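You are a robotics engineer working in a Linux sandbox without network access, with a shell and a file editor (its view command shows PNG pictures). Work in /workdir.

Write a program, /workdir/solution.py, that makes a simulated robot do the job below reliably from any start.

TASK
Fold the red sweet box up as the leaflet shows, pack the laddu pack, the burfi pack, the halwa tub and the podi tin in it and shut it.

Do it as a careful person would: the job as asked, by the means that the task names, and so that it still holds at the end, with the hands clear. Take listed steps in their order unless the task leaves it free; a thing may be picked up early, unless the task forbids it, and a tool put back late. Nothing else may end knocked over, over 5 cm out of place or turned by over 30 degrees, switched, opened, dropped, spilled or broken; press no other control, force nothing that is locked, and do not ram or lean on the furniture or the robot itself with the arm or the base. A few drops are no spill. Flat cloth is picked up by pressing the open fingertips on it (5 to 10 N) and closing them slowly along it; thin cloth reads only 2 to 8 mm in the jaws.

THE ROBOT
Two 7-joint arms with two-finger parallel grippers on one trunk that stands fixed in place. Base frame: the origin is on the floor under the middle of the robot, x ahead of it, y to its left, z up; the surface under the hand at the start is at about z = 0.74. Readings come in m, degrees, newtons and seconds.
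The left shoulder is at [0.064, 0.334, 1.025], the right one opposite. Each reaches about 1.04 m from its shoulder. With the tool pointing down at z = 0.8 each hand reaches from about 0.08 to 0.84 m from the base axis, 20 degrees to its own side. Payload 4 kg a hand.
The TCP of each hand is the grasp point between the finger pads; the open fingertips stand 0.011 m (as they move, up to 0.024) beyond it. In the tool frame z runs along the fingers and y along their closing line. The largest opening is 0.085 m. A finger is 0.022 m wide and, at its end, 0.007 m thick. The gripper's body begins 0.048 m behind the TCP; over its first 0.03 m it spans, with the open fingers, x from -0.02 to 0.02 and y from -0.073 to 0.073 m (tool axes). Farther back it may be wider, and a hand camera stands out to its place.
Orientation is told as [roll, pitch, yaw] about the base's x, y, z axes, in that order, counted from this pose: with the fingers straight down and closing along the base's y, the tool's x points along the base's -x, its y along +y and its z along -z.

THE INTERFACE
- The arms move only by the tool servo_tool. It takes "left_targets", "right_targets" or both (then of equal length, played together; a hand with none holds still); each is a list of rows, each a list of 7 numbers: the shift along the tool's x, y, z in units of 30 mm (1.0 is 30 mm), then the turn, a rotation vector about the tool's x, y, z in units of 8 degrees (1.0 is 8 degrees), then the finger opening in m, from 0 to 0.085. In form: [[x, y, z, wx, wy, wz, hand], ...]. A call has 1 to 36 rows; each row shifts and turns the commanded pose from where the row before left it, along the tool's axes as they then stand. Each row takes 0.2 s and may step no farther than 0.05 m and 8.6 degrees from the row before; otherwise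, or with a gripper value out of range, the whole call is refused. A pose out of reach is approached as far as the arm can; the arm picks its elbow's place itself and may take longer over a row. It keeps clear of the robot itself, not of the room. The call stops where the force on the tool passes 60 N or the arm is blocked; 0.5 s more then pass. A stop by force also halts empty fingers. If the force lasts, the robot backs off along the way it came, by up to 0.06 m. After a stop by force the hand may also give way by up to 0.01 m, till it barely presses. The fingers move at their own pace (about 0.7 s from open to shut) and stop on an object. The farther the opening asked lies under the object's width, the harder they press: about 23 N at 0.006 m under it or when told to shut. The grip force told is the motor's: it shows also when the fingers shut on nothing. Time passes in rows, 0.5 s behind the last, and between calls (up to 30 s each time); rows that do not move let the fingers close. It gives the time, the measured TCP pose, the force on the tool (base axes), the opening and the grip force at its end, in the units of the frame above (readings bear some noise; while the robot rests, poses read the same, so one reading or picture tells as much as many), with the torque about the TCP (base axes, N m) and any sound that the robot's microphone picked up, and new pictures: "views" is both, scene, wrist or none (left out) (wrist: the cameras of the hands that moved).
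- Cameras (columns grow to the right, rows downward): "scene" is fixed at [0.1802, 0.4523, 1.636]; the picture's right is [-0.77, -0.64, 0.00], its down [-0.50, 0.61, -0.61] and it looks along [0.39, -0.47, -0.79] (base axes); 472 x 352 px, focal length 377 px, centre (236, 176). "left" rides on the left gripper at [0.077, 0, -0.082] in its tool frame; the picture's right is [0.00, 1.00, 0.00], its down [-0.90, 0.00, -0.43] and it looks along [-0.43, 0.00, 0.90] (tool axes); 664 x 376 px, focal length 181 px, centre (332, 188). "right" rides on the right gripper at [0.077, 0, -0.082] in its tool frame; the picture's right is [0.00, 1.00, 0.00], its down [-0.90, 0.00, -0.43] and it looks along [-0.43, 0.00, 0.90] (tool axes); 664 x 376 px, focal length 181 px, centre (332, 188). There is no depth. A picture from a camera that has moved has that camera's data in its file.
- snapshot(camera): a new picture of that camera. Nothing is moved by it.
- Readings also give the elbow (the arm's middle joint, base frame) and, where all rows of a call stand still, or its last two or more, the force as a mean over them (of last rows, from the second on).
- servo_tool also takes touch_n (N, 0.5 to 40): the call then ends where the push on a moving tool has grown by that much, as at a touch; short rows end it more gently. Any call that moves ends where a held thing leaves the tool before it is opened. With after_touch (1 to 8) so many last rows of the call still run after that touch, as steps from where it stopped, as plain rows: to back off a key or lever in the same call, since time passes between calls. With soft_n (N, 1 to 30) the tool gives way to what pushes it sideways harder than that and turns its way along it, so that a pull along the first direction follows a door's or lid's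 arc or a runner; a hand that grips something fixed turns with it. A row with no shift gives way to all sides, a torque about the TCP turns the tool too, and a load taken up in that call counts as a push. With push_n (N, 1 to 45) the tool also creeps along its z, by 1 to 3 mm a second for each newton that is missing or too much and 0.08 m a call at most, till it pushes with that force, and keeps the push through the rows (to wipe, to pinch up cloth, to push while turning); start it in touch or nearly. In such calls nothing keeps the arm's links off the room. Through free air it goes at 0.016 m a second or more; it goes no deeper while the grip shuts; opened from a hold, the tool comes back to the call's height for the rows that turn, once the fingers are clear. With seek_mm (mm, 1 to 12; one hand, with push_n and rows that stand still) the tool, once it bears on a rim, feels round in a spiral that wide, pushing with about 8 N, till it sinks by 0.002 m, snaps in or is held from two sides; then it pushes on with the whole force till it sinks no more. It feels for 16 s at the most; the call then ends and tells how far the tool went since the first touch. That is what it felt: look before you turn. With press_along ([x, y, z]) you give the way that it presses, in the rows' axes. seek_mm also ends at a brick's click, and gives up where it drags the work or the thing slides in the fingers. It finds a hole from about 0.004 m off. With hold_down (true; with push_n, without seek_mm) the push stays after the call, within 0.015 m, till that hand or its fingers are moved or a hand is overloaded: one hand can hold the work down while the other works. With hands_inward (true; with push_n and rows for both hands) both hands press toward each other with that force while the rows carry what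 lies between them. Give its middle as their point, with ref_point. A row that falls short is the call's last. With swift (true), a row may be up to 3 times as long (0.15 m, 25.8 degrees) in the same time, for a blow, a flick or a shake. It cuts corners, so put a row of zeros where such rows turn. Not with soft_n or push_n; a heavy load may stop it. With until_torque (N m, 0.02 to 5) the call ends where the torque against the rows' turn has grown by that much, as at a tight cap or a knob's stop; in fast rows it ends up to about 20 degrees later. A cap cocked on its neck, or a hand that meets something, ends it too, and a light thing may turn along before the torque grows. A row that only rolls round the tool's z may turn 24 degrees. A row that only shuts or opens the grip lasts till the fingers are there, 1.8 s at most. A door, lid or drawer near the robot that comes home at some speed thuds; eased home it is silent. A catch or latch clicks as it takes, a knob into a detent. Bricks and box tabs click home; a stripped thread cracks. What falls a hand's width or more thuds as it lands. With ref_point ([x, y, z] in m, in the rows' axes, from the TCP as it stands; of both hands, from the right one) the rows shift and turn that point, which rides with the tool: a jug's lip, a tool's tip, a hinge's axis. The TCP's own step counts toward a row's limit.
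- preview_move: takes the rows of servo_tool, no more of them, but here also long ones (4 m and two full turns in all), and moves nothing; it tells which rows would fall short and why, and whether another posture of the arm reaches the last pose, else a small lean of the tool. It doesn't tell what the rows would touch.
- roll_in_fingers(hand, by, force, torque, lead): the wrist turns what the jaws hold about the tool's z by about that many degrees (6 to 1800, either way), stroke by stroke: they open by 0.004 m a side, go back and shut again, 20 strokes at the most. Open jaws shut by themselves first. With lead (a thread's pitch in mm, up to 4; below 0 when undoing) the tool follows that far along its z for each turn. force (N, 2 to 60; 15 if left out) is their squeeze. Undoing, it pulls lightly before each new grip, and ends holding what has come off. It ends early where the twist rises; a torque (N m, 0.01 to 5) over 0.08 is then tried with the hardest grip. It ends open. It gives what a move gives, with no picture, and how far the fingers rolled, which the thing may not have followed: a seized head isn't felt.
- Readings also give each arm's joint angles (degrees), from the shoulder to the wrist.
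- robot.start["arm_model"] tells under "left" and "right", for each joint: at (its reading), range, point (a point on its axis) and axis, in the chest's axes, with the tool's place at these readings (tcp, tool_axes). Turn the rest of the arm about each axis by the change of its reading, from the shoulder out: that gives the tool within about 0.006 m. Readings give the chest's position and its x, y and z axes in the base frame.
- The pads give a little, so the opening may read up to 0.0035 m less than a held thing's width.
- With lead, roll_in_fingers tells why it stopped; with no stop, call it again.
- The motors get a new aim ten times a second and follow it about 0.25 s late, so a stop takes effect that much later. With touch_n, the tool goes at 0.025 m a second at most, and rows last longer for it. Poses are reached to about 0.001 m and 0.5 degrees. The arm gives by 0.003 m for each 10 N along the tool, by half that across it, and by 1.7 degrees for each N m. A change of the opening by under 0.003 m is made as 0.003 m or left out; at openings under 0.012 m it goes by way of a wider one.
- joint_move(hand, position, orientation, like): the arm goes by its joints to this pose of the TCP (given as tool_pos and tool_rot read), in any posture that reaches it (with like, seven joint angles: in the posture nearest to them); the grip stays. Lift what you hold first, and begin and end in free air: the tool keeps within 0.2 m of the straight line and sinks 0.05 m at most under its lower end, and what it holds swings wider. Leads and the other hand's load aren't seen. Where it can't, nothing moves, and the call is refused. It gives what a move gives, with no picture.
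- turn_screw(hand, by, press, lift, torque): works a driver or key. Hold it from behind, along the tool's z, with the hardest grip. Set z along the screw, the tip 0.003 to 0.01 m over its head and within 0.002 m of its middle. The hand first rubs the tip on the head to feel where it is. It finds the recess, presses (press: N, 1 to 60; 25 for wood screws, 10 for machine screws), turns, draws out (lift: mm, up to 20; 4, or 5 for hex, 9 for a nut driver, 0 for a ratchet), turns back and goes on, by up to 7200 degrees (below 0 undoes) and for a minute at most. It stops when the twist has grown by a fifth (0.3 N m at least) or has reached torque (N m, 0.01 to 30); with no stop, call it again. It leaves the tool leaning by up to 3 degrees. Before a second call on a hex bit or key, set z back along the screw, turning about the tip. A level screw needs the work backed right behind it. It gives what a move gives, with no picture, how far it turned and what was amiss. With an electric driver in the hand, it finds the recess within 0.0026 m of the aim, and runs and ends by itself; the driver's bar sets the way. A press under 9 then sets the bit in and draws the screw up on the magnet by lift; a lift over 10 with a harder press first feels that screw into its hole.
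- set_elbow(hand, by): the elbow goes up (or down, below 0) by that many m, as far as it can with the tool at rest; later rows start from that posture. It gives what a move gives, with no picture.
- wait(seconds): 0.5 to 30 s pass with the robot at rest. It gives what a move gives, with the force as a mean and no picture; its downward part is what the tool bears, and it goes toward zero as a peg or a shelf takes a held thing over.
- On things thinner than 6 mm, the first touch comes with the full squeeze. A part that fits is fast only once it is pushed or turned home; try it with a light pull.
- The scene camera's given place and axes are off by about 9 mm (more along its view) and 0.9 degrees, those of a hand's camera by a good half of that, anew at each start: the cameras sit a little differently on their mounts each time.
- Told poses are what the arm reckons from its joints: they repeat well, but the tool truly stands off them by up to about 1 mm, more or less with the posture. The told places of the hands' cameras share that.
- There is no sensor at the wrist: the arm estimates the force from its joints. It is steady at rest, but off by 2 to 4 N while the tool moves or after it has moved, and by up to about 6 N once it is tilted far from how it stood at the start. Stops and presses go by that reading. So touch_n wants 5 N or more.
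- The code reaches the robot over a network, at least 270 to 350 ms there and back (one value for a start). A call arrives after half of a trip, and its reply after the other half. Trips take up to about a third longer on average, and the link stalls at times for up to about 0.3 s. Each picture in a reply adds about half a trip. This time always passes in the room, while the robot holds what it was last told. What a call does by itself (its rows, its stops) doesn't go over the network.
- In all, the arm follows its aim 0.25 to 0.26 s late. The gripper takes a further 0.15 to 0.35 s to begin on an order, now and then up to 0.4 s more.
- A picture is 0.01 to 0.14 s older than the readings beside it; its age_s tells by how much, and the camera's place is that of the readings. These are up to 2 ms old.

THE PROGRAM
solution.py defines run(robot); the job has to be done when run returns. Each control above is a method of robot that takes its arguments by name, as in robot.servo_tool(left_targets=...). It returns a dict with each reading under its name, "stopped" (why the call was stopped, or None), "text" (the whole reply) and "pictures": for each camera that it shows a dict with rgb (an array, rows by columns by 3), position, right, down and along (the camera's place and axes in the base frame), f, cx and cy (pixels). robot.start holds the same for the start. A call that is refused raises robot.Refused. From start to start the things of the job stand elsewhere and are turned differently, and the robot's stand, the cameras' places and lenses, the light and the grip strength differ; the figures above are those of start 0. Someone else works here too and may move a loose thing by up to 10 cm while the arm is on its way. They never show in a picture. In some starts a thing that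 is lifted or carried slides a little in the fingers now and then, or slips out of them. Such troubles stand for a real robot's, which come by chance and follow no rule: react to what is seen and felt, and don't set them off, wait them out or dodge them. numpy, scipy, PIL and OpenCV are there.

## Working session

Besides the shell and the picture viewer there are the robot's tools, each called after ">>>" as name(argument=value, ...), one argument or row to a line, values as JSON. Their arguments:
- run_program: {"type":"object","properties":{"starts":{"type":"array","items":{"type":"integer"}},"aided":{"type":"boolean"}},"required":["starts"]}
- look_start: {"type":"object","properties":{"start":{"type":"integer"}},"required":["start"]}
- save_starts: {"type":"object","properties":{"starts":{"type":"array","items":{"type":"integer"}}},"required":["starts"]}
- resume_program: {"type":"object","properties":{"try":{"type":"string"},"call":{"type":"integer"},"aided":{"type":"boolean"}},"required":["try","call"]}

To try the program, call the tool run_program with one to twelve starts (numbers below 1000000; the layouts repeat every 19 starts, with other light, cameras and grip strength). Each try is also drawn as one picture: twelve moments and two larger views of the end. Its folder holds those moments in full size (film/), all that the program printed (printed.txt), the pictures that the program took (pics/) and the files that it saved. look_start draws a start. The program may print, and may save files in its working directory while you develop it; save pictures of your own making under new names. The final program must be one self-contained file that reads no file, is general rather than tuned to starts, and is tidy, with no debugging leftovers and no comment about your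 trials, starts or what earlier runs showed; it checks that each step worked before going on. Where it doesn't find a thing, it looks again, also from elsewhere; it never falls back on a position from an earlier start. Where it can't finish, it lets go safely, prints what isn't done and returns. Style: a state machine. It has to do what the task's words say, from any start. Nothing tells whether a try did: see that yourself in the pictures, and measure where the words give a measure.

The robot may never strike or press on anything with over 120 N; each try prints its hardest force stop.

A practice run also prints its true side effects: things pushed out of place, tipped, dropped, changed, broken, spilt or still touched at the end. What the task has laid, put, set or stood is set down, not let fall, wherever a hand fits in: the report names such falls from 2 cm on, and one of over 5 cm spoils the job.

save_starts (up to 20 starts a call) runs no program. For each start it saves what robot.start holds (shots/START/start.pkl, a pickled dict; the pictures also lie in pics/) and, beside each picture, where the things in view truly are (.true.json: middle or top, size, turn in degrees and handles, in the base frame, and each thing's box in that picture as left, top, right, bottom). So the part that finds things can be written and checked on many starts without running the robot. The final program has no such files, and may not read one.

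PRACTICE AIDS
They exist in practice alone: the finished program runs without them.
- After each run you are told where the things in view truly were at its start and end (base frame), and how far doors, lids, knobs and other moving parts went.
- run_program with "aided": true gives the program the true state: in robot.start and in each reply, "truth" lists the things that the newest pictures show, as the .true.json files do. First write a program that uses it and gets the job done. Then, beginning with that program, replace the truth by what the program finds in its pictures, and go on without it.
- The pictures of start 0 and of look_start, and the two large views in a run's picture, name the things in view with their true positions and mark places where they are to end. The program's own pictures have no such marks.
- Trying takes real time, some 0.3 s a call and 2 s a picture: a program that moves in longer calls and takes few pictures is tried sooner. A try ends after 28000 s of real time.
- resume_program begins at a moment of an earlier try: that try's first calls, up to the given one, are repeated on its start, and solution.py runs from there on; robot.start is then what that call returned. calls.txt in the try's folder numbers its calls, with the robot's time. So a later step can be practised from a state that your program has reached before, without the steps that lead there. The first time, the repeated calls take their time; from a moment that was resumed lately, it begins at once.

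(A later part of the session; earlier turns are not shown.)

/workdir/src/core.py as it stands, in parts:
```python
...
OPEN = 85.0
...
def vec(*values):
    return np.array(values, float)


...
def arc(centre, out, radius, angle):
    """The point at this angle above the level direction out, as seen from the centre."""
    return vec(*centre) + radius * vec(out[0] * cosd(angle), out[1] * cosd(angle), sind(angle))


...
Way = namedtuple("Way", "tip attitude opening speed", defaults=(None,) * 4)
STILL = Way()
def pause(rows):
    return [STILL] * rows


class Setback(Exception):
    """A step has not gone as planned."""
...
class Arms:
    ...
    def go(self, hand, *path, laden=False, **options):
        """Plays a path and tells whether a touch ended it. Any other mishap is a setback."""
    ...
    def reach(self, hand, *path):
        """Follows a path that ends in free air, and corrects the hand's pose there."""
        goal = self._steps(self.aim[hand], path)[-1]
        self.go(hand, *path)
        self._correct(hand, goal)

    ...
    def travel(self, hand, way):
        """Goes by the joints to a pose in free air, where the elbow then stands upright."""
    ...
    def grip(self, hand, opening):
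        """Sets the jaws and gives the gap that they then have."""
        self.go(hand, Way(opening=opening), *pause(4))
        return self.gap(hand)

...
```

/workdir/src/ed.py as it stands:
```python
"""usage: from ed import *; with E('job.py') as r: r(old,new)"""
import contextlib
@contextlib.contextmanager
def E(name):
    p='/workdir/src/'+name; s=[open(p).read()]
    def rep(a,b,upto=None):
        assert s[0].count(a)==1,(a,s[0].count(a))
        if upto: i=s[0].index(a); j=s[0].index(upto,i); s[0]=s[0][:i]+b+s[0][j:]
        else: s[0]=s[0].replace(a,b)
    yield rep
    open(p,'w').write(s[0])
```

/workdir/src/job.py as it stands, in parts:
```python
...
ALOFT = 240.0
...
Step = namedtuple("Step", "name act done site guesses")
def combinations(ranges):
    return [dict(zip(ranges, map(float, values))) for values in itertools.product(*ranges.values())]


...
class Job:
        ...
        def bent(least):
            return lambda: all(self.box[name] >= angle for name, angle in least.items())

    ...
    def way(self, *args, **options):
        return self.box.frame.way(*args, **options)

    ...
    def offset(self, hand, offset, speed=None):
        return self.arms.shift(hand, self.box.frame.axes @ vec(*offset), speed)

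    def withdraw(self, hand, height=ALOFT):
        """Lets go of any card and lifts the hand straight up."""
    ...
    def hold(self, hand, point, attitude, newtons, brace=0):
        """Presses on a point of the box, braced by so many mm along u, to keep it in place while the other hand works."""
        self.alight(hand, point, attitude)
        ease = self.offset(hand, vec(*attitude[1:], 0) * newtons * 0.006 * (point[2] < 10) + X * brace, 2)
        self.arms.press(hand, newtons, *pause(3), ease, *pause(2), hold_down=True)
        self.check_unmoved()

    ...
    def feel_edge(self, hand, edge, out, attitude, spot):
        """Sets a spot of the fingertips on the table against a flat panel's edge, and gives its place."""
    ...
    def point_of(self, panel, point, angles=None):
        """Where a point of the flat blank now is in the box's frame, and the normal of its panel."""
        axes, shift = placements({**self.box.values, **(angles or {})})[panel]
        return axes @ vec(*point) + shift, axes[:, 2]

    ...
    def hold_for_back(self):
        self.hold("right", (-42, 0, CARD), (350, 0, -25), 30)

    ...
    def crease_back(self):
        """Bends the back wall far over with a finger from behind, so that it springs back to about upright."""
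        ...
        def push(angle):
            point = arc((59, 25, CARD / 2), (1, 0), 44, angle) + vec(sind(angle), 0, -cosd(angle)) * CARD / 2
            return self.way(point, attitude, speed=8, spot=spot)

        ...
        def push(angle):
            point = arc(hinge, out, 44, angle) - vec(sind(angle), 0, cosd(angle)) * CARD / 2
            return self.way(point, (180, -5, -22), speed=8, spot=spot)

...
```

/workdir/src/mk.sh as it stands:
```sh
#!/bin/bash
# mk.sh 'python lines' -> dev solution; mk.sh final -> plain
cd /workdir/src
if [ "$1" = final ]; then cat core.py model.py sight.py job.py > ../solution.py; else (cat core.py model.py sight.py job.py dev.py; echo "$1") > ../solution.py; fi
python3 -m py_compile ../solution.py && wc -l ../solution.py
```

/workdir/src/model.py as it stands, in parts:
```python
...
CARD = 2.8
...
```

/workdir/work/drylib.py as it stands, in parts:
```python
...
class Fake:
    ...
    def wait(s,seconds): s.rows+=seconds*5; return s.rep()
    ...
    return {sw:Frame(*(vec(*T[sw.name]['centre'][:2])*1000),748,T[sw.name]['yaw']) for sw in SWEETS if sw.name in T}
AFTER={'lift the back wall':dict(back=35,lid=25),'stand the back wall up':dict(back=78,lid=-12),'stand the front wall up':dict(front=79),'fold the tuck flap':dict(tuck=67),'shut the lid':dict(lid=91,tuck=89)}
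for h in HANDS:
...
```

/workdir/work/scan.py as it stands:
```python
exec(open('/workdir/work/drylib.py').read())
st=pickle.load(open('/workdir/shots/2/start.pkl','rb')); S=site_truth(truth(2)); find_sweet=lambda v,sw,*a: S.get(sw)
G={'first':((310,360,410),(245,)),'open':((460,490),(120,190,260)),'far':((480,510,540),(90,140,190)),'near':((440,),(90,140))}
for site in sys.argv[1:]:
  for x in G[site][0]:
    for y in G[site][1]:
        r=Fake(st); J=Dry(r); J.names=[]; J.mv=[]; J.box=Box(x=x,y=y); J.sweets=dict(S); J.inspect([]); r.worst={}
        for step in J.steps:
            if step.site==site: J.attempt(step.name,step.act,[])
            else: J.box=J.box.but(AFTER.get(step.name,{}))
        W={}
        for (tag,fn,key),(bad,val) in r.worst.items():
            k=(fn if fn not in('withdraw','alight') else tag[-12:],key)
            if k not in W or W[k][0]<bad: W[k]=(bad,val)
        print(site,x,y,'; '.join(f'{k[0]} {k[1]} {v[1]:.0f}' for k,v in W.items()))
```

```bash
cd /workdir/src && python3 - <<'EOF'
from ed import *
with E('job.py') as r:
    r('''    def lift_back(self):
''','''    def raise_lid(self):
        """Lifts the lid by friction on its end, far enough for it to stay off the table."""
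        arms, hand, out, attitude, spot = self.arms, "left", (1, 0), (270, 5, 0), (0, OPEN / 2)
        self.hold_for_back()
        edge, _ = self.point_of("tuck", (276.5, 20, 0))
        arms.travel(hand, self.way((200, 20, ALOFT), attitude, OPEN))
        if edge[2] < 8:
            hinge = self.feel_edge(hand, edge[:2], out, attitude, spot) - X * 162.5
            arms.go(hand, *(self.way(arc(hinge, out, 158, angle), attitude, speed=20 if angle else 2, spot=spot)
                            for angle in (0, 1.5, 3, 6, 10, 15, 21, 28, 35, 42, 49, 56)), STILL)
        else:
            self.sweep_lid()
        arms.wait(3)
        arms.go(hand, self.offset(hand, (25, 0, 5)), self.offset(hand, (25, 0, 50)))

    def sweep_lid(self):
        """Pushes the raised lid toward upright with the rear one of the open fingers. Gives the place of its crease."""
        hand, attitude, spot = "left", (270, 0, 0), (0, OPEN / 2)
        (foot, _), (edge, _) = self.point_of("back", (114, 20, CARD / 2)), self.point_of("tuck", (276.5, 20, 0))
        slope = min(69, math.degrees(math.atan2(edge[2] - foot[2], edge[0] - foot[0])))
        points = [arc(foot, (1, 0), 162.5, angle) - (4, 0, 15) for angle in np.linspace(slope, 70, 7)]
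        start = np.maximum(points[0] + X * 18, (0, 0, 2))
        self.arms.reach(hand, self.way(start + Z * 50, attitude, OPEN, spot=spot), self.way(start, attitude, spot=spot))
        self.arms.go(hand, *(self.way(np.maximum(point, (0, 0, 2)), attitude, speed=15, spot=spot) for point in points), STILL)
        return foot

    def take_flap(self):
        self.arms.travel("left", self.way((170, 20, ALOFT), (270, 0, 0), OPEN))
        self.sweep_lid()
        if not 1.5 < self.arms.grip("left", 0) < 7:
            raise Setback("the tuck flap is not between the fingers")

    def flap_way(self, base, wall, lid):
        """The hand on the tuck flap, with the base, the back wall and the lid at these slopes."""
        point = vec(-59, 20, CARD / 2)
        for length, slope in ((118, base), (55, wall), (114, lid)):
            point = arc(point, (1, 0), length, slope)
        return self.way(point + Z * 14, speed=12)

    def start_front(self):
        """Gives the front crease its first bend: the wall is held down, and the base is lifted by the lid."""
        arms = self.arms
        self.hold("right", (-77, 0, CARD), (350, 0, -25), 35)
        self.take_flap()
        arms.go("left", *(self.flap_way(slope, slope + 10, 88) for slope in (15, 30, 42, 54)), STILL, laden=True)
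        arms.wait(5)
        arms.go("left", *(self.flap_way(slope, slope + 10, 88) for slope in (42, 30)))
        self.withdraw("right", 70)
        arms.go("left", *(self.flap_way(slope, slope + 10, 86) for slope in (15, 0)), Way(opening=OPEN), *pause(3))

    def lift_back(self):
        """Pulls the back wall off the table by the lid."""
        arms = self.arms
        self.hold_for_back()
        self.take_flap()
        arms.go("left", *(self.flap_way(0, *slopes) for slopes in ((25, 90), (42, 92), (60, 97), (78, 107))), STILL, laden=True)
        arms.wait(4)
        arms.go("left", self.flap_way(0, 60, 96), self.flap_way(0, 45, 88), Way(opening=60), *pause(4))

''',upto='    def crease_back(self):')
    r('''        """Lifts the front wall by friction on its edge and bends it far over."""
''','''        """Takes the front wall up with a finger and bends it far over."""
        arms, hand, out, upright, spot = self.arms, "right", (-1, 0), (180, 0, 0), (11, 8)
        arms.travel(hand, self.way((-125, -110, ALOFT), upright, 0.0))
        self.hold("left", (15, -5, CARD), (345, 0, 30), 40)
        hinge, now = vec(-59.5, -56, CARD / 2), min(45, self.box["front"])
        points = [np.maximum(arc(hinge, out, 55, angle) + (7, 0, -14), (-np.inf, -np.inf, 2)) for angle in np.linspace(now, 48, 5)]
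        start = points[0] - X * 17
        arms.reach(hand, self.way(start + Z * 70, upright, spot=spot), self.way(start, upright, spot=spot))
        path = [self.way(point, upright, speed=6, spot=spot) for point in points]
        path += [self.way(hinge + (u, 0, z), (180, *lean), speed=8, spot=spot) for u, z, lean in ((-20, 33, (0, -12)), (1, 37, (-3, -20)))]

''',upto='        def push(angle):\n            point = arc(hinge, out, 44')
    r('''    def hold(self, hand, point, attitude, newtons, brace=0):
        """Presses on a point of the box, braced by so many mm along u, to keep it in place while the other hand works."""
''','''    def hold(self, hand, point, attitude, newtons):
        """Presses on a point of the box to keep it in place while the other hand works."""
''')
    r(' + X * brace, 2)',', 2)')
    r('''            Step("lift the back wall",''','''            Step("raise the lid", self.raise_lid, bent({"lid": 20}), "first", combinations({"lid": range(0, 70, 5)})),
            Step("start the front crease", self.start_front, bent({"front": 15}), "first",
                 combinations({"front": range(0, 50, 12), "back": (0, 10, 20), "lid": range(5, 70, 10)})),
            Step("lift the back wall",''')
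    r('vec(max(310, layout.edge + 62), max(245, open_y))','vec(max(325, layout.edge + 108), max(245, open_y))')
EOF
./mk.sh 'TRUST=True'; cd ../work; sed -i "s/^AFTER={'lift the back wall':dict(back=35,lid=25)/AFTER={'raise the lid':dict(lid=30),'start the front crease':dict(front=25,lid=40),'lift the back wall':dict(back=30,lid=38)/" drylib.py; sed -i "s/'first':((310,360,410),(245,))/'first':((310,325,400,440,468),(235,250))/" scan.py; python3 scan.py first open | cut -c1-250
```

```text
1481 ../solution.py
first 310 235 
first 310 250 
first 325 235 
first 325 250 
first 400 235 
first 400 250 
first 440 235 
first 440 250 crease_back l.j6 112
first 468 235 crease_back l.j6 122
first 468 250 crease_back l.j6 122
open 460 120 fold_ear r.j6 -5
open 460 190 fold_ear r.j6 5; fold_ear r.j7 -176; fold_ear l.ey 489
open 460 260 fold_ear r.j7 -170; fold_ear l.ey 527; left ears in l.ey 509
open 490 120 fold_ear r.j6 4
open 490 190 fold_ear r.j6 8; fold_ear l.ey 488
open 490 260 fold_ear l.ey 526; left ears in l.ey 509
```

```bash
cd /workdir/src && python3 - <<'EOF'
from ed import *
with E('job.py') as r:
    r('''        self.sites = {"first": vec(max(325, layout.edge + 108), max(245, open_y)), "open": vec(open_x, open_y),
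''','''        first = vec(max(325, layout.edge + 108), max(245, open_y))
        self.sites = {"first": first, "back": np.minimum(first, (max(410, layout.edge + 70), np.inf)), "open": vec(open_x, open_y),
''')
    r('bent({"back": 68}), "first", back)','bent({"back": 68}), "back", back)')
EOF
./mk.sh 'TRUST=True'
```

```text
1482 ../solution.py
```

>>> run_program(
  starts=[2,13,6],
  aided=true,
)

```text
start 2: the program ran to its end; ended at 1407 s after 554 calls; force stops 0; side effects: none; picture: runs/051_start2/film.png
truly, at the start (base frame, m): red sweet box middle [0.377, 0.075, 0.741], turned -94.0 degrees; laddu pack middle [0.416, -0.222, 0.758], turned -52.0 degrees; red sweet box inside top [0.381, 0.075, 0.743], turned -94.0 degrees; burfi pack middle [0.397, -0.344, 0.758], turned -52.0 degrees; halwa tub middle [0.47, -0.29, 0.758], turned -52.0 degrees; podi tin middle [0.343, -0.275, 0.758], turned -52.0 degrees; red sweet box right outer wall middle [0.369, -0.051, 0.741], turned to -0.0 degrees (shut 90.0, open 0.0); red sweet box right wall top middle [0.367, -0.081, 0.741], turned to 0.0 degrees (shut 90.0, open 0.0); red sweet box right back ear middle [0.454, -0.051, 0.741], turned to 0.0 degrees (shut 90.0, open 0.0); red sweet box right front ear middle [0.284, -0.04, 0.741], turned to -0.0 degrees (shut 90.0, open 0.0); red sweet box back wall middle [0.463, 0.07, 0.741], turned to -0.0 degrees (shut 90.0, open 0.0); red sweet box right inner wall middle [0.365, -0.112, 0.741], turned to 0.0 degrees (shut 90.0, open 0.0); red sweet box front wall middle [0.291, 0.081, 0.741], turned to 0.0 degrees (shut 90.0, open 0.0); draining board middle [0.406, -0.283, 0.744], turned -52.0 degrees; red sweet box right lid wing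 middle [0.543, -0.043, 0.741], turned to 0.0 degrees (shut 90.0, open 0.0); red sweet box lid middle [0.548, 0.064, 0.741], turned to -0.0 degrees (shut 90.0, open 0.0)
truly, at the end (base frame, m): red sweet box inside top [0.451, 0.09, 0.743], turned -90.0 degrees; red sweet box lid middle [0.448, 0.09, 0.794], turned to 91.5 degrees (shut 90.0, open 0.0); red sweet box right wall top middle [0.447, -0.005, 0.797], turned to 89.4 degrees (shut 90.0, open 0.0); red sweet box left wall top middle [0.447, 0.186, 0.796], turned to 92.5 degrees (shut 90.0, open 0.0); red sweet box right lid wing middle [0.448, 0.003, 0.774], turned to 89.3 degrees (shut 90.0, open 0.0); red sweet box right inner wall middle [0.447, -0.001, 0.77], turned to 89.9 degrees (shut 90.0, open 0.0); red sweet box right outer wall middle [0.447, -0.008, 0.769], turned to 89.5 degrees (shut 90.0, open 0.0); red sweet box back wall middle [0.506, 0.091, 0.769], turned to 90.8 degrees (shut 90.0, open 0.0); red sweet box left lid wing middle [0.447, 0.178, 0.774], turned to 88.9 degrees (shut 90.0, open 0.0); red sweet box left outer wall middle [0.447, 0.189, 0.769], turned to 89.5 degrees (shut 90.0, open 0.0); red sweet box left inner wall middle [0.447, 0.182, 0.769], turned to 86.7 degrees (shut 90.0, open 0.0); red sweet box front wall middle [0.388, 0.09, 0.769], turned to 89.3 degrees (shut 90.0, open 0.0); red sweet box tuck flap middle [0.391, 0.09, 0.768], turned to 88.0 degrees (shut 90.0, open 0.0); sweet box leaflet middle [0.753, 0.022, 0.873], turned -95.0 degrees; draining board middle [0.406, -0.283, 0.744], turned -52.0 degrees
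truly, parts that move: red sweet box right outer wall turns from 90 (shut) to 0 (open) degrees: -0 at the start, -0 to 91.7 on the way, 89.5 at the end; red sweet box right wall top turns from 90 (shut) to 0 (open) degrees: 0 at the start, 0 to 94.2 on the way, 89.4 at the end; red sweet box right back ear turns from 90 (shut) to 0 (open) degrees: 0 at the start, -1.1 to 139.1 on the way, 89.5 at the end; red sweet box right front ear turns from 90 (shut) to 0 (open) degrees: -0 at the start, -9.7 to 137.2 on the way, 89.5 at the end; red sweet box back wall turns from 90 (shut) to 0 (open) degrees: -0 at the start, -0 to 141.6 on the way, 90.8 at the end; red sweet box right inner wall turns from 90 (shut) to 0 (open) degrees: 0 at the start, 0 to 135.2 on the way, 89.9 at the end; red sweet box front wall turns from 90 (shut) to 0 (open) degrees: 0 at the start, 0 to 139.3 on the way, 89.3 at the end; red sweet box right lid wing turns from 90 (shut) to 0 (open) degrees: 0 at the start, 0 to 151.2 on the way, 89.3 at the end
survey box 377 76 -3.7 true [377.  75.  -4.] edge 195.0 tray -165.0 leaf [650, 660, 670, 680, 850] {'first': (325, 245), 'back': (325, 245), 'open': (460, 120), 'far': (510, 90), 'near': (440, 90)}
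   sweets [[-0.0, 2.0], [0.0, 0.0], [0.0, -1.0], [0.0, 0.0]] [array([ 2.6,  3.5,  0.4,  0. , -0.2,  0.4]), array([-0.7,  0.3,  0.2, -0.4,  0.4,  0.3])]
#28 74s move the box: x=332 y=229 yaw=-7 
#44 107s move the box: y=224 yaw=1 
#57 127s move the box: x=327 y=247 
#82 176s raise the lid: y=243 lid=24 
#106 230s start the front crease: x=232 front=30 lid=34 
#118 251s move the box: x=316 y=248 lid=31 
#140 300s lift the back wall: y=245 back=37 lid=39 tuck=-4 
#159 352s stand the back wall up: back=79 lid=-13 
#173 376s move the box: x=459 y=133 back=73 
#192 441s stand the front wall up: y=138 front=82 
#205 464s move the box: x=462 y=120 
      VISION RBE 0/82
#230 550s fold the right ears in: front=78 RFE=80 RBE=82 
      VISION RBE 0/81
#257 642s fold the left ears in: LFE=80 LBE=81 
Setback in 'roll the right wall over and latch it': the wall did not come up.
      VISION RBE 0/81
#285 722s roll the right wall over:  
#335 854s roll the right wall over: front=84 back=91 LFE=84 RFE=90 RBE=90 RO=90 RT=93 RI=86 
      VISION RT 102/91
#351 880s move the box: x=510 y=90 front=91 
#386 987s roll the left wall over : front=89 LFE=90 LBE=90 LO=88 LT=93 LI=88 
      VISION lid -9/-15
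      VISION RT 107/90
#402 1014s move the box: x=441 RT=90 RI=90 
      VISION RO 83/90
      VISION x 447/441 back 94/89
#421 1083s fold the right wing in: front=85 RW=89 
      VISION LT 103/93 RT 100/90
#440 1131s fold the left wing in: front=89 LW=88 
#459 1183s fold the tuck flap: tuck=68 LI=83 
      VISION RT 101/90
#477 1226s pack the laddu pack:  packed 1
      VISION lid -11/-15 tuck 63/68
#495 1267s pack the burfi pack:  packed 2
#514 1307s pack the halwa tub:  packed 3
      VISION LT 104/93 RT 106/89
#531 1347s pack the podi tin:  packed 4
      VISION lid 78/92 tuck 105/88
#554 1406s shut the lid: x=447 lid=92 tuck=88 
The box is folded, packed and shut.
wall 1671 s, calls 554

start 13: the program ran to its end; ended at 1442 s after 530 calls; force stops 0; side effects: none; picture: runs/051_start13/film.png
truly, at the start (base frame, m): red sweet box middle [0.495, 0.112, 0.741], turned -63.0 degrees; laddu pack middle [0.57, -0.191, 0.758], turned 33.0 degrees; red sweet box inside top [0.499, 0.114, 0.743], turned -63.0 degrees; burfi pack middle [0.689, -0.22, 0.758], turned 33.0 degrees; halwa tub middle [0.642, -0.143, 0.758], turned 33.0 degrees; podi tin middle [0.616, -0.268, 0.758], turned 33.0 degrees; red sweet box back wall middle [0.572, 0.152, 0.741], turned to -0.0 degrees (shut 90.0, open 0.0); red sweet box left back ear middle [0.516, 0.259, 0.741], turned to 0.0 degrees (shut 90.0, open 0.0); red sweet box left outer wall middle [0.438, 0.225, 0.741], turned to -0.0 degrees (shut 90.0, open 0.0); red sweet box front wall middle [0.418, 0.073, 0.741], turned to 0.0 degrees (shut 90.0, open 0.0); red sweet box lid middle [0.648, 0.19, 0.741], turned to -0.0 degrees (shut 90.0, open 0.0); red sweet box right back ear middle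 [0.626, 0.043, 0.741], turned to 0.0 degrees (shut 90.0, open 0.0); red sweet box right outer wall middle [0.552, 0.0, 0.741], turned to -0.0 degrees (shut 90.0, open 0.0); red sweet box left wall top middle [0.424, 0.252, 0.741], turned to 0.0 degrees (shut 90.0, open 0.0); red sweet box left lid wing middle [0.6, 0.286, 0.741], turned to 0.0 degrees (shut 90.0, open 0.0); red sweet box left front ear middle [0.364, 0.181, 0.741], turned to -0.0 degrees (shut 90.0, open 0.0)
truly, at the end (base frame, m): red sweet box lid middle [0.442, 0.092, 0.794], turned to 91.5 degrees (shut 90.0, open 0.0); red sweet box right wall top middle [0.441, -0.004, 0.797], turned to 89.3 degrees (shut 90.0, open 0.0); red sweet box left wall top middle [0.442, 0.187, 0.796], turned to 92.8 degrees (shut 90.0, open 0.0); red sweet box right lid wing middle [0.441, 0.004, 0.774], turned to 89.1 degrees (shut 90.0, open 0.0); red sweet box right inner wall middle [0.441, 0.0, 0.77], turned to 90.0 degrees (shut 90.0, open 0.0); red sweet box back wall middle [0.5, 0.091, 0.769], turned to 90.8 degrees (shut 90.0, open 0.0); red sweet box right outer wall middle [0.441, -0.007, 0.769], turned to 89.5 degrees (shut 90.0, open 0.0); red sweet box left lid wing middle [0.442, 0.179, 0.774], turned to 89.0 degrees (shut 90.0, open 0.0); red sweet box left outer wall middle [0.442, 0.19, 0.769], turned to 89.5 degrees (shut 90.0, open 0.0); red sweet box left inner wall middle [0.442, 0.183, 0.769], turned to 86.4 degrees (shut 90.0, open 0.0); red sweet box front wall middle [0.382, 0.092, 0.769], turned to 89.4 degrees (shut 90.0, open 0.0); red sweet box tuck flap middle [0.385, 0.092, 0.768], turned to 88.0 degrees (shut 90.0, open 0.0); draining board middle [0.629, -0.206, 0.744], turned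 33.0 degrees
truly, parts that move: red sweet box back wall turns from 90 (shut) to 0 (open) degrees: -0 at the start, -0 to 140.2 on the way, 90.8 at the end; red sweet box left back ear turns from 90 (shut) to 0 (open) degrees: 0 at the start, -11.5 to 137.1 on the way, 90 at the end; red sweet box left outer wall turns from 90 (shut) to 0 (open) degrees: -0 at the start, -0 to 90.5 on the way, 89.5 at the end; red sweet box front wall turns from 90 (shut) to 0 (open) degrees: 0 at the start, 0 to 138.1 on the way, 89.4 at the end; red sweet box lid turns from 90 (shut) to 0 (open) degrees: -0 at the start, -47.1 to 91.5 on the way, 91.5 at the end; red sweet box right back ear turns from 90 (shut) to 0 (open) degrees: 0 at the start, -0.9 to 137.8 on the way, 89.5 at the end; red sweet box right outer wall turns from 90 (shut) to 0 (open) degrees: -0 at the start, -0 to 91.5 on the way, 89.5 at the end; red sweet box left wall top turns from 90 (shut) to 0 (open) degrees: 0 at the start, 0 to 94.4 on the way, 92.8 at the end
survey box 493 113 26.8 true [495. 112.  27.] edge 340.0 tray -90.0 leaf [820, 815, 800, 790, 785] {'first': (448, 245), 'back': (410, 245), 'open': (485, 165), 'far': (510, 90), 'near': (440, 90)}
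   sweets [[-2.0, 1.0], [-1.0, 0.0], [2.0, -0.0], [0.0, -2.0]] [array([-0.5, -3.1,  4.1,  0.5, -0.3,  0. ]), array([  1.1,  -1.5, -13.6,   0.2,   0.2,   0.4])]
#27 81s move the box: x=476 y=156 yaw=25 
#44 140s move the box: x=466 y=173 yaw=6 
#57 187s move the box: x=453 y=235 
#80 234s raise the lid: lid=24 
#105 291s start the front crease: x=357 y=224 front=30 lid=33 
#118 340s move the box: x=440 y=243 
#142 393s lift the back wall: back=38 lid=40 tuck=-4 
#156 441s move the box: x=415 
#175 492s stand the back wall up: y=240 back=78 lid=-12 
#188 515s move the box: x=487 y=172 back=73 
#206 580s stand the front wall up: y=176 front=81 
      VISION RBE 0/81
#232 670s fold the right ears in: front=78 RFE=81 RBE=81 
      VISION RBE 0/81
#259 760s fold the left ears in: LFE=80 LBE=80 
      VISION front 82/91
#302 884s roll the right wall over: x=491 front=91 back=88 LFE=88 RFE=90 RBE=90 RO=90 RT=93 RI=86 
      VISION RT 102/91
#319 913s move the box: x=510 y=90 yaw=0 LFE=84 
#354 1020s roll the left wall over : LFE=90 LBE=90 LO=89 LT=93 LI=89 
      VISION lid -7/-13
      VISION RT 103/89
#370 1046s move the box: x=440 RT=89 RI=90 
#389 1116s fold the right wing in: LI=86 RW=89 
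      VISION tuck -11/-6 LT 103/93 RT 100/89
#409 1166s fold the left wing in: LW=89 
      VISION tuck 115/66
#428 1218s fold the tuck flap: tuck=66 
      VISION RT 102/89
#445 1253s pack the laddu pack:  packed 1
      VISION tuck 62/66
#463 1290s pack the burfi pack:  packed 2
      VISION LT 104/93
#490 1346s pack the halwa tub: LI=83 packed 3
      VISION RT 103/89
#509 1386s pack the podi tin:  packed 4
      VISION lid 85/92
#530 1441s shut the lid: back=91 lid=92 tuck=88 LI=86 
The box is folded, packed and shut.
wall 1727 s, calls 530

start 6: the program ran to its end; ended at 1575 s after 589 calls; force stops 0; side effects: none; picture: runs/051_start6/film.png
truly, at the start (base frame, m): red sweet box middle [0.517, 0.152, 0.741], turned 23.0 degrees; laddu pack middle [0.582, -0.296, 0.758], turned 135.0 degrees; red sweet box inside top [0.515, 0.156, 0.743], turned 23.0 degrees; burfi pack middle [0.587, -0.173, 0.758], turned 135.0 degrees; halwa tub middle [0.52, -0.234, 0.758], turned 135.0 degrees; podi tin middle [0.648, -0.235, 0.758], turned 135.0 degrees; draining board middle [0.584, -0.235, 0.744], turned 135.0 degrees; red sweet box front wall middle [0.551, 0.073, 0.741], turned to 0.0 degrees (shut 90.0, open 0.0); red sweet box back wall middle [0.483, 0.232, 0.741], turned to -0.0 degrees (shut 90.0, open 0.0); red sweet box right outer wall middle [0.633, 0.202, 0.741], turned to -0.0 degrees (shut 90.0, open 0.0); red sweet box left outer wall middle [0.401, 0.102, 0.741], turned to -0.0 degrees (shut 90.0, open 0.0); red sweet box right front ear middle [0.662, 0.122, 0.741], turned to -0.0 degrees (shut 90.0, open 0.0); red sweet box left front ear middle [0.44, 0.026, 0.741], turned to -0.0 degrees (shut 90.0, open 0.0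); red sweet box right back ear middle [0.594, 0.278, 0.741], turned to 0.0 degrees (shut 90.0, open 0.0); red sweet box right wall top middle [0.661, 0.214, 0.741], turned to 0.0 degrees (shut 90.0, open 0.0); red sweet box left back ear middle [0.372, 0.183, 0.741], turned to 0.0 degrees (shut 90.0, open 0.0)
truly, at the end (base frame, m): red sweet box inside top [0.442, 0.091, 0.743], turned -90.0 degrees; halwa tub middle [0.52, -0.235, 0.758], turned 135.0 degrees; red sweet box lid middle [0.439, 0.091, 0.794], turned to 91.5 degrees (shut 90.0, open 0.0); red sweet box right wall top middle [0.438, -0.004, 0.797], turned to 90.4 degrees (shut 90.0, open 0.0); red sweet box left wall top middle [0.438, 0.186, 0.796], turned to 92.5 degrees (shut 90.0, open 0.0); red sweet box right lid wing middle [0.438, 0.004, 0.774], turned to 88.9 degrees (shut 90.0, open 0.0); red sweet box right inner wall middle [0.438, 0.0, 0.769], turned to 88.9 degrees (shut 90.0, open 0.0); red sweet box back wall middle [0.497, 0.091, 0.769], turned to 90.8 degrees (shut 90.0, open 0.0); red sweet box right outer wall middle [0.438, -0.007, 0.769], turned to 89.5 degrees (shut 90.0, open 0.0); red sweet box left lid wing middle [0.438, 0.178, 0.774], turned to 89.3 degrees (shut 90.0, open 0.0); red sweet box left outer wall middle [0.438, 0.19, 0.769], turned to 89.5 degrees (shut 90.0, open 0.0); red sweet box left inner wall middle [0.438, 0.183, 0.769], turned to 86.7 degrees (shut 90.0, open 0.0); red sweet box front wall middle [0.379, 0.091, 0.769], turned to 89.3 degrees (shut 90.0, open 0.0); red sweet box tuck flap middle [0.382, 0.091, 0.768], turned to 88.0 degrees (shut 90.0, open 0.0); draining board middle [0.584, -0.235, 0.744], turned 135.0 degrees; sweet box leaflet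 middle [0.85, 0.13, 0.873], turned -90.0 degrees
truly, parts that move: red sweet box front wall turns from 90 (shut) to 0 (open) degrees: 0 at the start, 0 to 138.5 on the way, 89.3 at the end; red sweet box back wall turns from 90 (shut) to 0 (open) degrees: -0 at the start, -0 to 139.6 on the way, 90.8 at the end; red sweet box right outer wall turns from 90 (shut) to 0 (open) degrees: -0 at the start, -0 to 90.6 on the way, 89.5 at the end; red sweet box left outer wall turns from 90 (shut) to 0 (open) degrees: -0 at the start, -0 to 90.5 on the way, 89.5 at the end; red sweet box right front ear turns from 90 (shut) to 0 (open) degrees: -0 at the start, -8.1 to 137.7 on the way, 89.5 at the end; red sweet box left front ear turns from 90 (shut) to 0 (open) degrees: -0 at the start, -8.1 to 138.4 on the way, 89.5 at the end; red sweet box right back ear turns from 90 (shut) to 0 (open) degrees: 0 at the start, -10.3 to 138.2 on the way, 89.5 at the end; red sweet box right wall top turns from 90 (shut) to 0 (open) degrees: 0 at the start, 0 to 94.9 on the way, 90.4 at the end
#30 113s move the box: x=478 y=137 yaw=74 
#47 171s move the box: x=438 y=150 yaw=37 
#63 232s move the box: x=422 y=176 yaw=4 
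#77 255s move the box: x=402 y=240 
#101 302s raise the lid: lid=23 
#130 363s start the front crease: x=306 y=231 front=32 lid=31 
      VISION front 38/32
#143 388s move the box: x=389 y=246 
#167 439s lift the back wall: y=243 back=36 lid=38 tuck=-3 
#187 494s stand the back wall up: back=78 lid=-12 
#200 518s move the box: x=460 y=150 back=72 
#220 585s stand the front wall up: y=155 front=82 
      VISION RBE 0/81
#245 672s fold the right ears in: front=78 RFE=80 RBE=81 
      VISION RBE 0/81
#273 763s fold the left ears in: LFE=81 LBE=82 
#319 891s roll the right wall over: front=84 back=91 LFE=85 LBE=79 RFE=90 RBE=90 RO=90 RT=94 RI=86 
      VISION RT 104/92
#335 920s move the box: x=508 y=90 yaw=0 front=91 
#370 1028s roll the left wall over : LFE=90 LBE=90 LO=90 LT=93 LI=89 
      VISION RT 104/90
#386 1056s move the box: x=438 RT=90 RI=89 
#405 1126s fold the right wing in: RW=89 
      VISION LT 103/93
#425 1175s fold the left wing in: LW=89 
      VISION tuck 58/68 RT 107/90
#447 1231s fold the tuck flap: tuck=68 LI=83 
#465 1275s pack the laddu pack: LI=87 packed 2
Setback in 'pack the burfi pack': the right hand was stopped: stopped in row 25 (right hand): the held thing left the tool; the commanded pose is now the measured one.
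#479 1307s pack the burfi pack:  packed 2
Setback in 'pack the burfi pack': the right hand was stopped: stopped in row 6 (right hand): the held thing left the tool; the commanded pose is now the measured one.
      VISION LT 104/93 RT 104/90
#508 1396s pack the burfi pack: LI=83 packed 2
      VISION tuck 58/68
#526 1448s pack the burfi pack:  packed 2
Setback in 'pack the halwa tub': it found no way there; nothing moved.
      VISION RT 101/90
#537 1466s pack the halwa tub:  packed 2
Setback in 'pack the halwa tub': it found no way there; nothing moved.
      VISION tuck 64/68
#540 1466s pack the halwa tub:  packed 2
Setback in 'pack the halwa tub': it found no way there; nothing moved.
      VISION LT 104/93 RT 101/90
#543 1466s pack the halwa tub:  packed 2
Setback in 'pack the halwa tub': it found no way there; nothing moved.
      VISION tuck 64/68
#546 1466s pack the halwa tub:  packed 3
      VISION RT 100/90
#566 1515s pack the podi tin:  packed 4
      VISION lid 84/92 LT 103/92
#589 1574s shut the lid: lid=92 tuck=88 LI=87 
The box is folded, packed and shut.
wall 1776 s, calls 589
```

```bash
cd /workdir && cp solution.py src/old5/sol051.py; sed -n '/^466 /,/^535 /p' runs/051_start6/log.txt | grep -v "snap\|_correct" | cut -c1-150 | sed 's/<let_go//; s/<pack//' | head -70; echo; sed -n '/^26[89] /,/^279 /p' runs/051_start2/log.txt | cut -c1-130; grep -h KIN runs/051_start*/log.txt | cut -d' ' -f3,4- | sed 's/\[.*KIN//' | cut -c1-110 | head -20; ls runs/051_start6/pics | sed -n '1,4p;$p'
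```

```text
466 1283 r pick [ 148.5 -267.9  226.3] g0.0 F [0 1 0]  
468 1286 r pick [ 148.8 -265.9   64.3] g85.3 F [-1  0  1]  
471 1289 r pick [ 147.1 -268.3   35.8] g85.3 F [0 0 1]  
472 1291 r pick [ 146.8 -268.6   17.7] g85.3 F [-1 -1  0]  
473 1292 r grip<pick [ 147.  -268.9   19.7] g63.6 F [-1 -1  0]  
474 1298 r pack [ -70.6 -194.9   48.6] g61.2 F [-1  0  0]  stopped in row 25 (right hand): the held thing left the tool; the commanded pose is now the
475 1300 r withdraw [ -71.  -194.5  241. ] g61.2 F [-3  0 -1]  
476 1305 r inspect [ 18.7 -31.2 245.2] g61.2 F [ 0 -1  1]  
== pack the burfi pack
480 1315 r pick [ 146.2 -269.4  226.5] g0.0 F [-1  1  1]  
482 1319 r pick [ 146.4 -267.8   63.1] g84.7 F [-1  0  1]  
484 1322 r withdraw<pick [ 145.9 -267.8  240.8] g84.7 F [-1  1  0]  
486 1331 r locate<pick [  97.4 -267.5  252.8] g84.7 F [0 0 0]  
489 1341 r locate<pick [  99.6 -268.1  239.9] g0.0 F [ 0 -1 -1]  
491 1350 r locate<pick [  10.5 -199.7  239.8] g0.0 F [0 0 0]  
493 1359 r locate<pick [  10.7 -199.7  239.5] g0.0 F [-1  1  0]  
495 1367 r pick [ -69.9 -192.6  226.6] g0.0 F [0 0 1]  
497 1370 r pick [ -70.4 -192.4   55.3] g85.3 F [0 0 1]  
499 1371 r pick [ -72.5 -192.5   28.3] g84.7 F [1 1 2]  
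501 1374 r pick [ -71.2 -192.9   11. ] g84.7 F [1 0 1]  
502 1376 r grip<pick [ -71.1 -192.8   11.4] g63.6 F [1 0 1]  
503 1378 r pack [ -69.5 -194.4   48.5] g61.2 F [-1 -2  2]  stopped in row 6 (right hand): the held thing left the tool; the commanded pose is now the 
504 1381 r withdraw [ -69.5 -195.2  240.2] g61.2 F [0 0 0]  
505 1394 r inspect [ 18.6 -31.8 244.5] g61.2 F [-2 -1  1]  
== pack the burfi pack
509 1412 r pick [ -70.7 -192.7  226.7] g0.0 F [1 1 0]  
511 1414 r pick [ -71.3 -193.4   55.4] g85.3 F [-1 -1  1]  
513 1416 r pick [ -73.6 -193.6   28. ] g85.3 F [-1  0  1]  
514 1418 r pick [ -73.4 -193.8   11.6] g85.3 F [-2 -1  1]  
515 1420 r grip<pick [ -73.7 -193.3   12.1] g63.6 F [ 0 -1  0]  
516 1428 r pack [ -70.8 -195.3   49.1] g63.6 F [-2 -1  0]  
517 1434 r pack [-22.5 -39.5  39.5] g63.6 F [ 1 -1  0]  
518 1436 r pack [-23.2 -39.2  16.6] g63.6 F [ 0 -3  0]  touch
519 1437 r pack [-23.  -39.   17.8] g69.4 F [ 1 -2  1]  
520 1440 r pack [-31.7 -38.7 101.3] g69.4 F [-1  0 -1]  
521 1442 r withdraw [-32.3 -38.5 240.8] g69.4 F [0 0 0]  
523 1447 r inspect [ 17.9 -32.5 247.6] g69.4 F [ 0 -1  0]  
== pack the halwa tub
527 1453 r pick [-17.2  41.3 232.1] g0.0 F [-2 -1  0]  
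529 1456 r pick [-19.1  42.9  59.9] g70.7 F [-2  0  1]  
531 1459 r withdraw<pick [-19.1  41.8 241.3] g70.7 F [-1  0 -1]  
534 1464 r inspect [ 18.  -32.4 247.3] g70.7 F [0 0 0]  

268 680 r feel_edge<roll_side<fold_side [   0.9 -228.2    0.5] g0.0 F [ 0 -1 -1]  
269 681 r feel_edge<roll_side<fold_side [   0.2 -217.2    2.2] g0.0 F [-1 -2  2]  touch
270 685 r roll_side<fold_side [   0.2 -192.    42.2] g0.0 F [ 1 -2  0]  
271 690 r roll_side<fold_side [   0.1 -192.1   41.9] g0.0 F [ 1 -2  0]  
272 692 r roll_side<fold_side [   0.  -214.    34.5] g0.0 F [ 1 -1  0]  
273 693 r roll_side<fold_side [   0.1 -230.1    0.5] g0.0 F [1 0 0]  
274 694 r _correct<roll_side<fold_side [  -0.2 -230.3    3.1] g0.0 F [ 2 -1  0]  
275 701 r roll_side<fold_side [ 10.9 -70.   80.1] g0.0 F [ 2 -2 -1]  
276 701 snap left views<roll_side<fold_side
277 701 snap right views<roll_side<fold_side
278 704 r withdraw<let_go [ 12.1 -70.7 239.5] g0.0 F [ 0 -2  0]  
279 706 r _correct<withdraw<let_go [ 10.6 -70.1 239.9] g0.0 F [ 1 -1  0]  
l fold_ear<fold_ears  [-28  56 -11  89 -36  55 -47] ey 0.50 
l fold_ear<fold_ears  [-31  47 -12 104 -40  43 -39] ey 0.49 
l fold_ear<fold_ears  [-39  36  -9 106 -35  56 -38] ey 0.49 
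l fold_ear<fold_ears  [-28  54 -13  96 -38  49 -46] ey 0.49 
l _correct<fold_ear<fold_ears  [-28  54 -14  96 -38  49 -45] ey 0.50 
l fold_ear<fold_ears  [-31  46 -15 111 -43  38 -37] ey 0.49 
000_left.json
000_left.png
000_right.json
000_right.png
644_right.png
```

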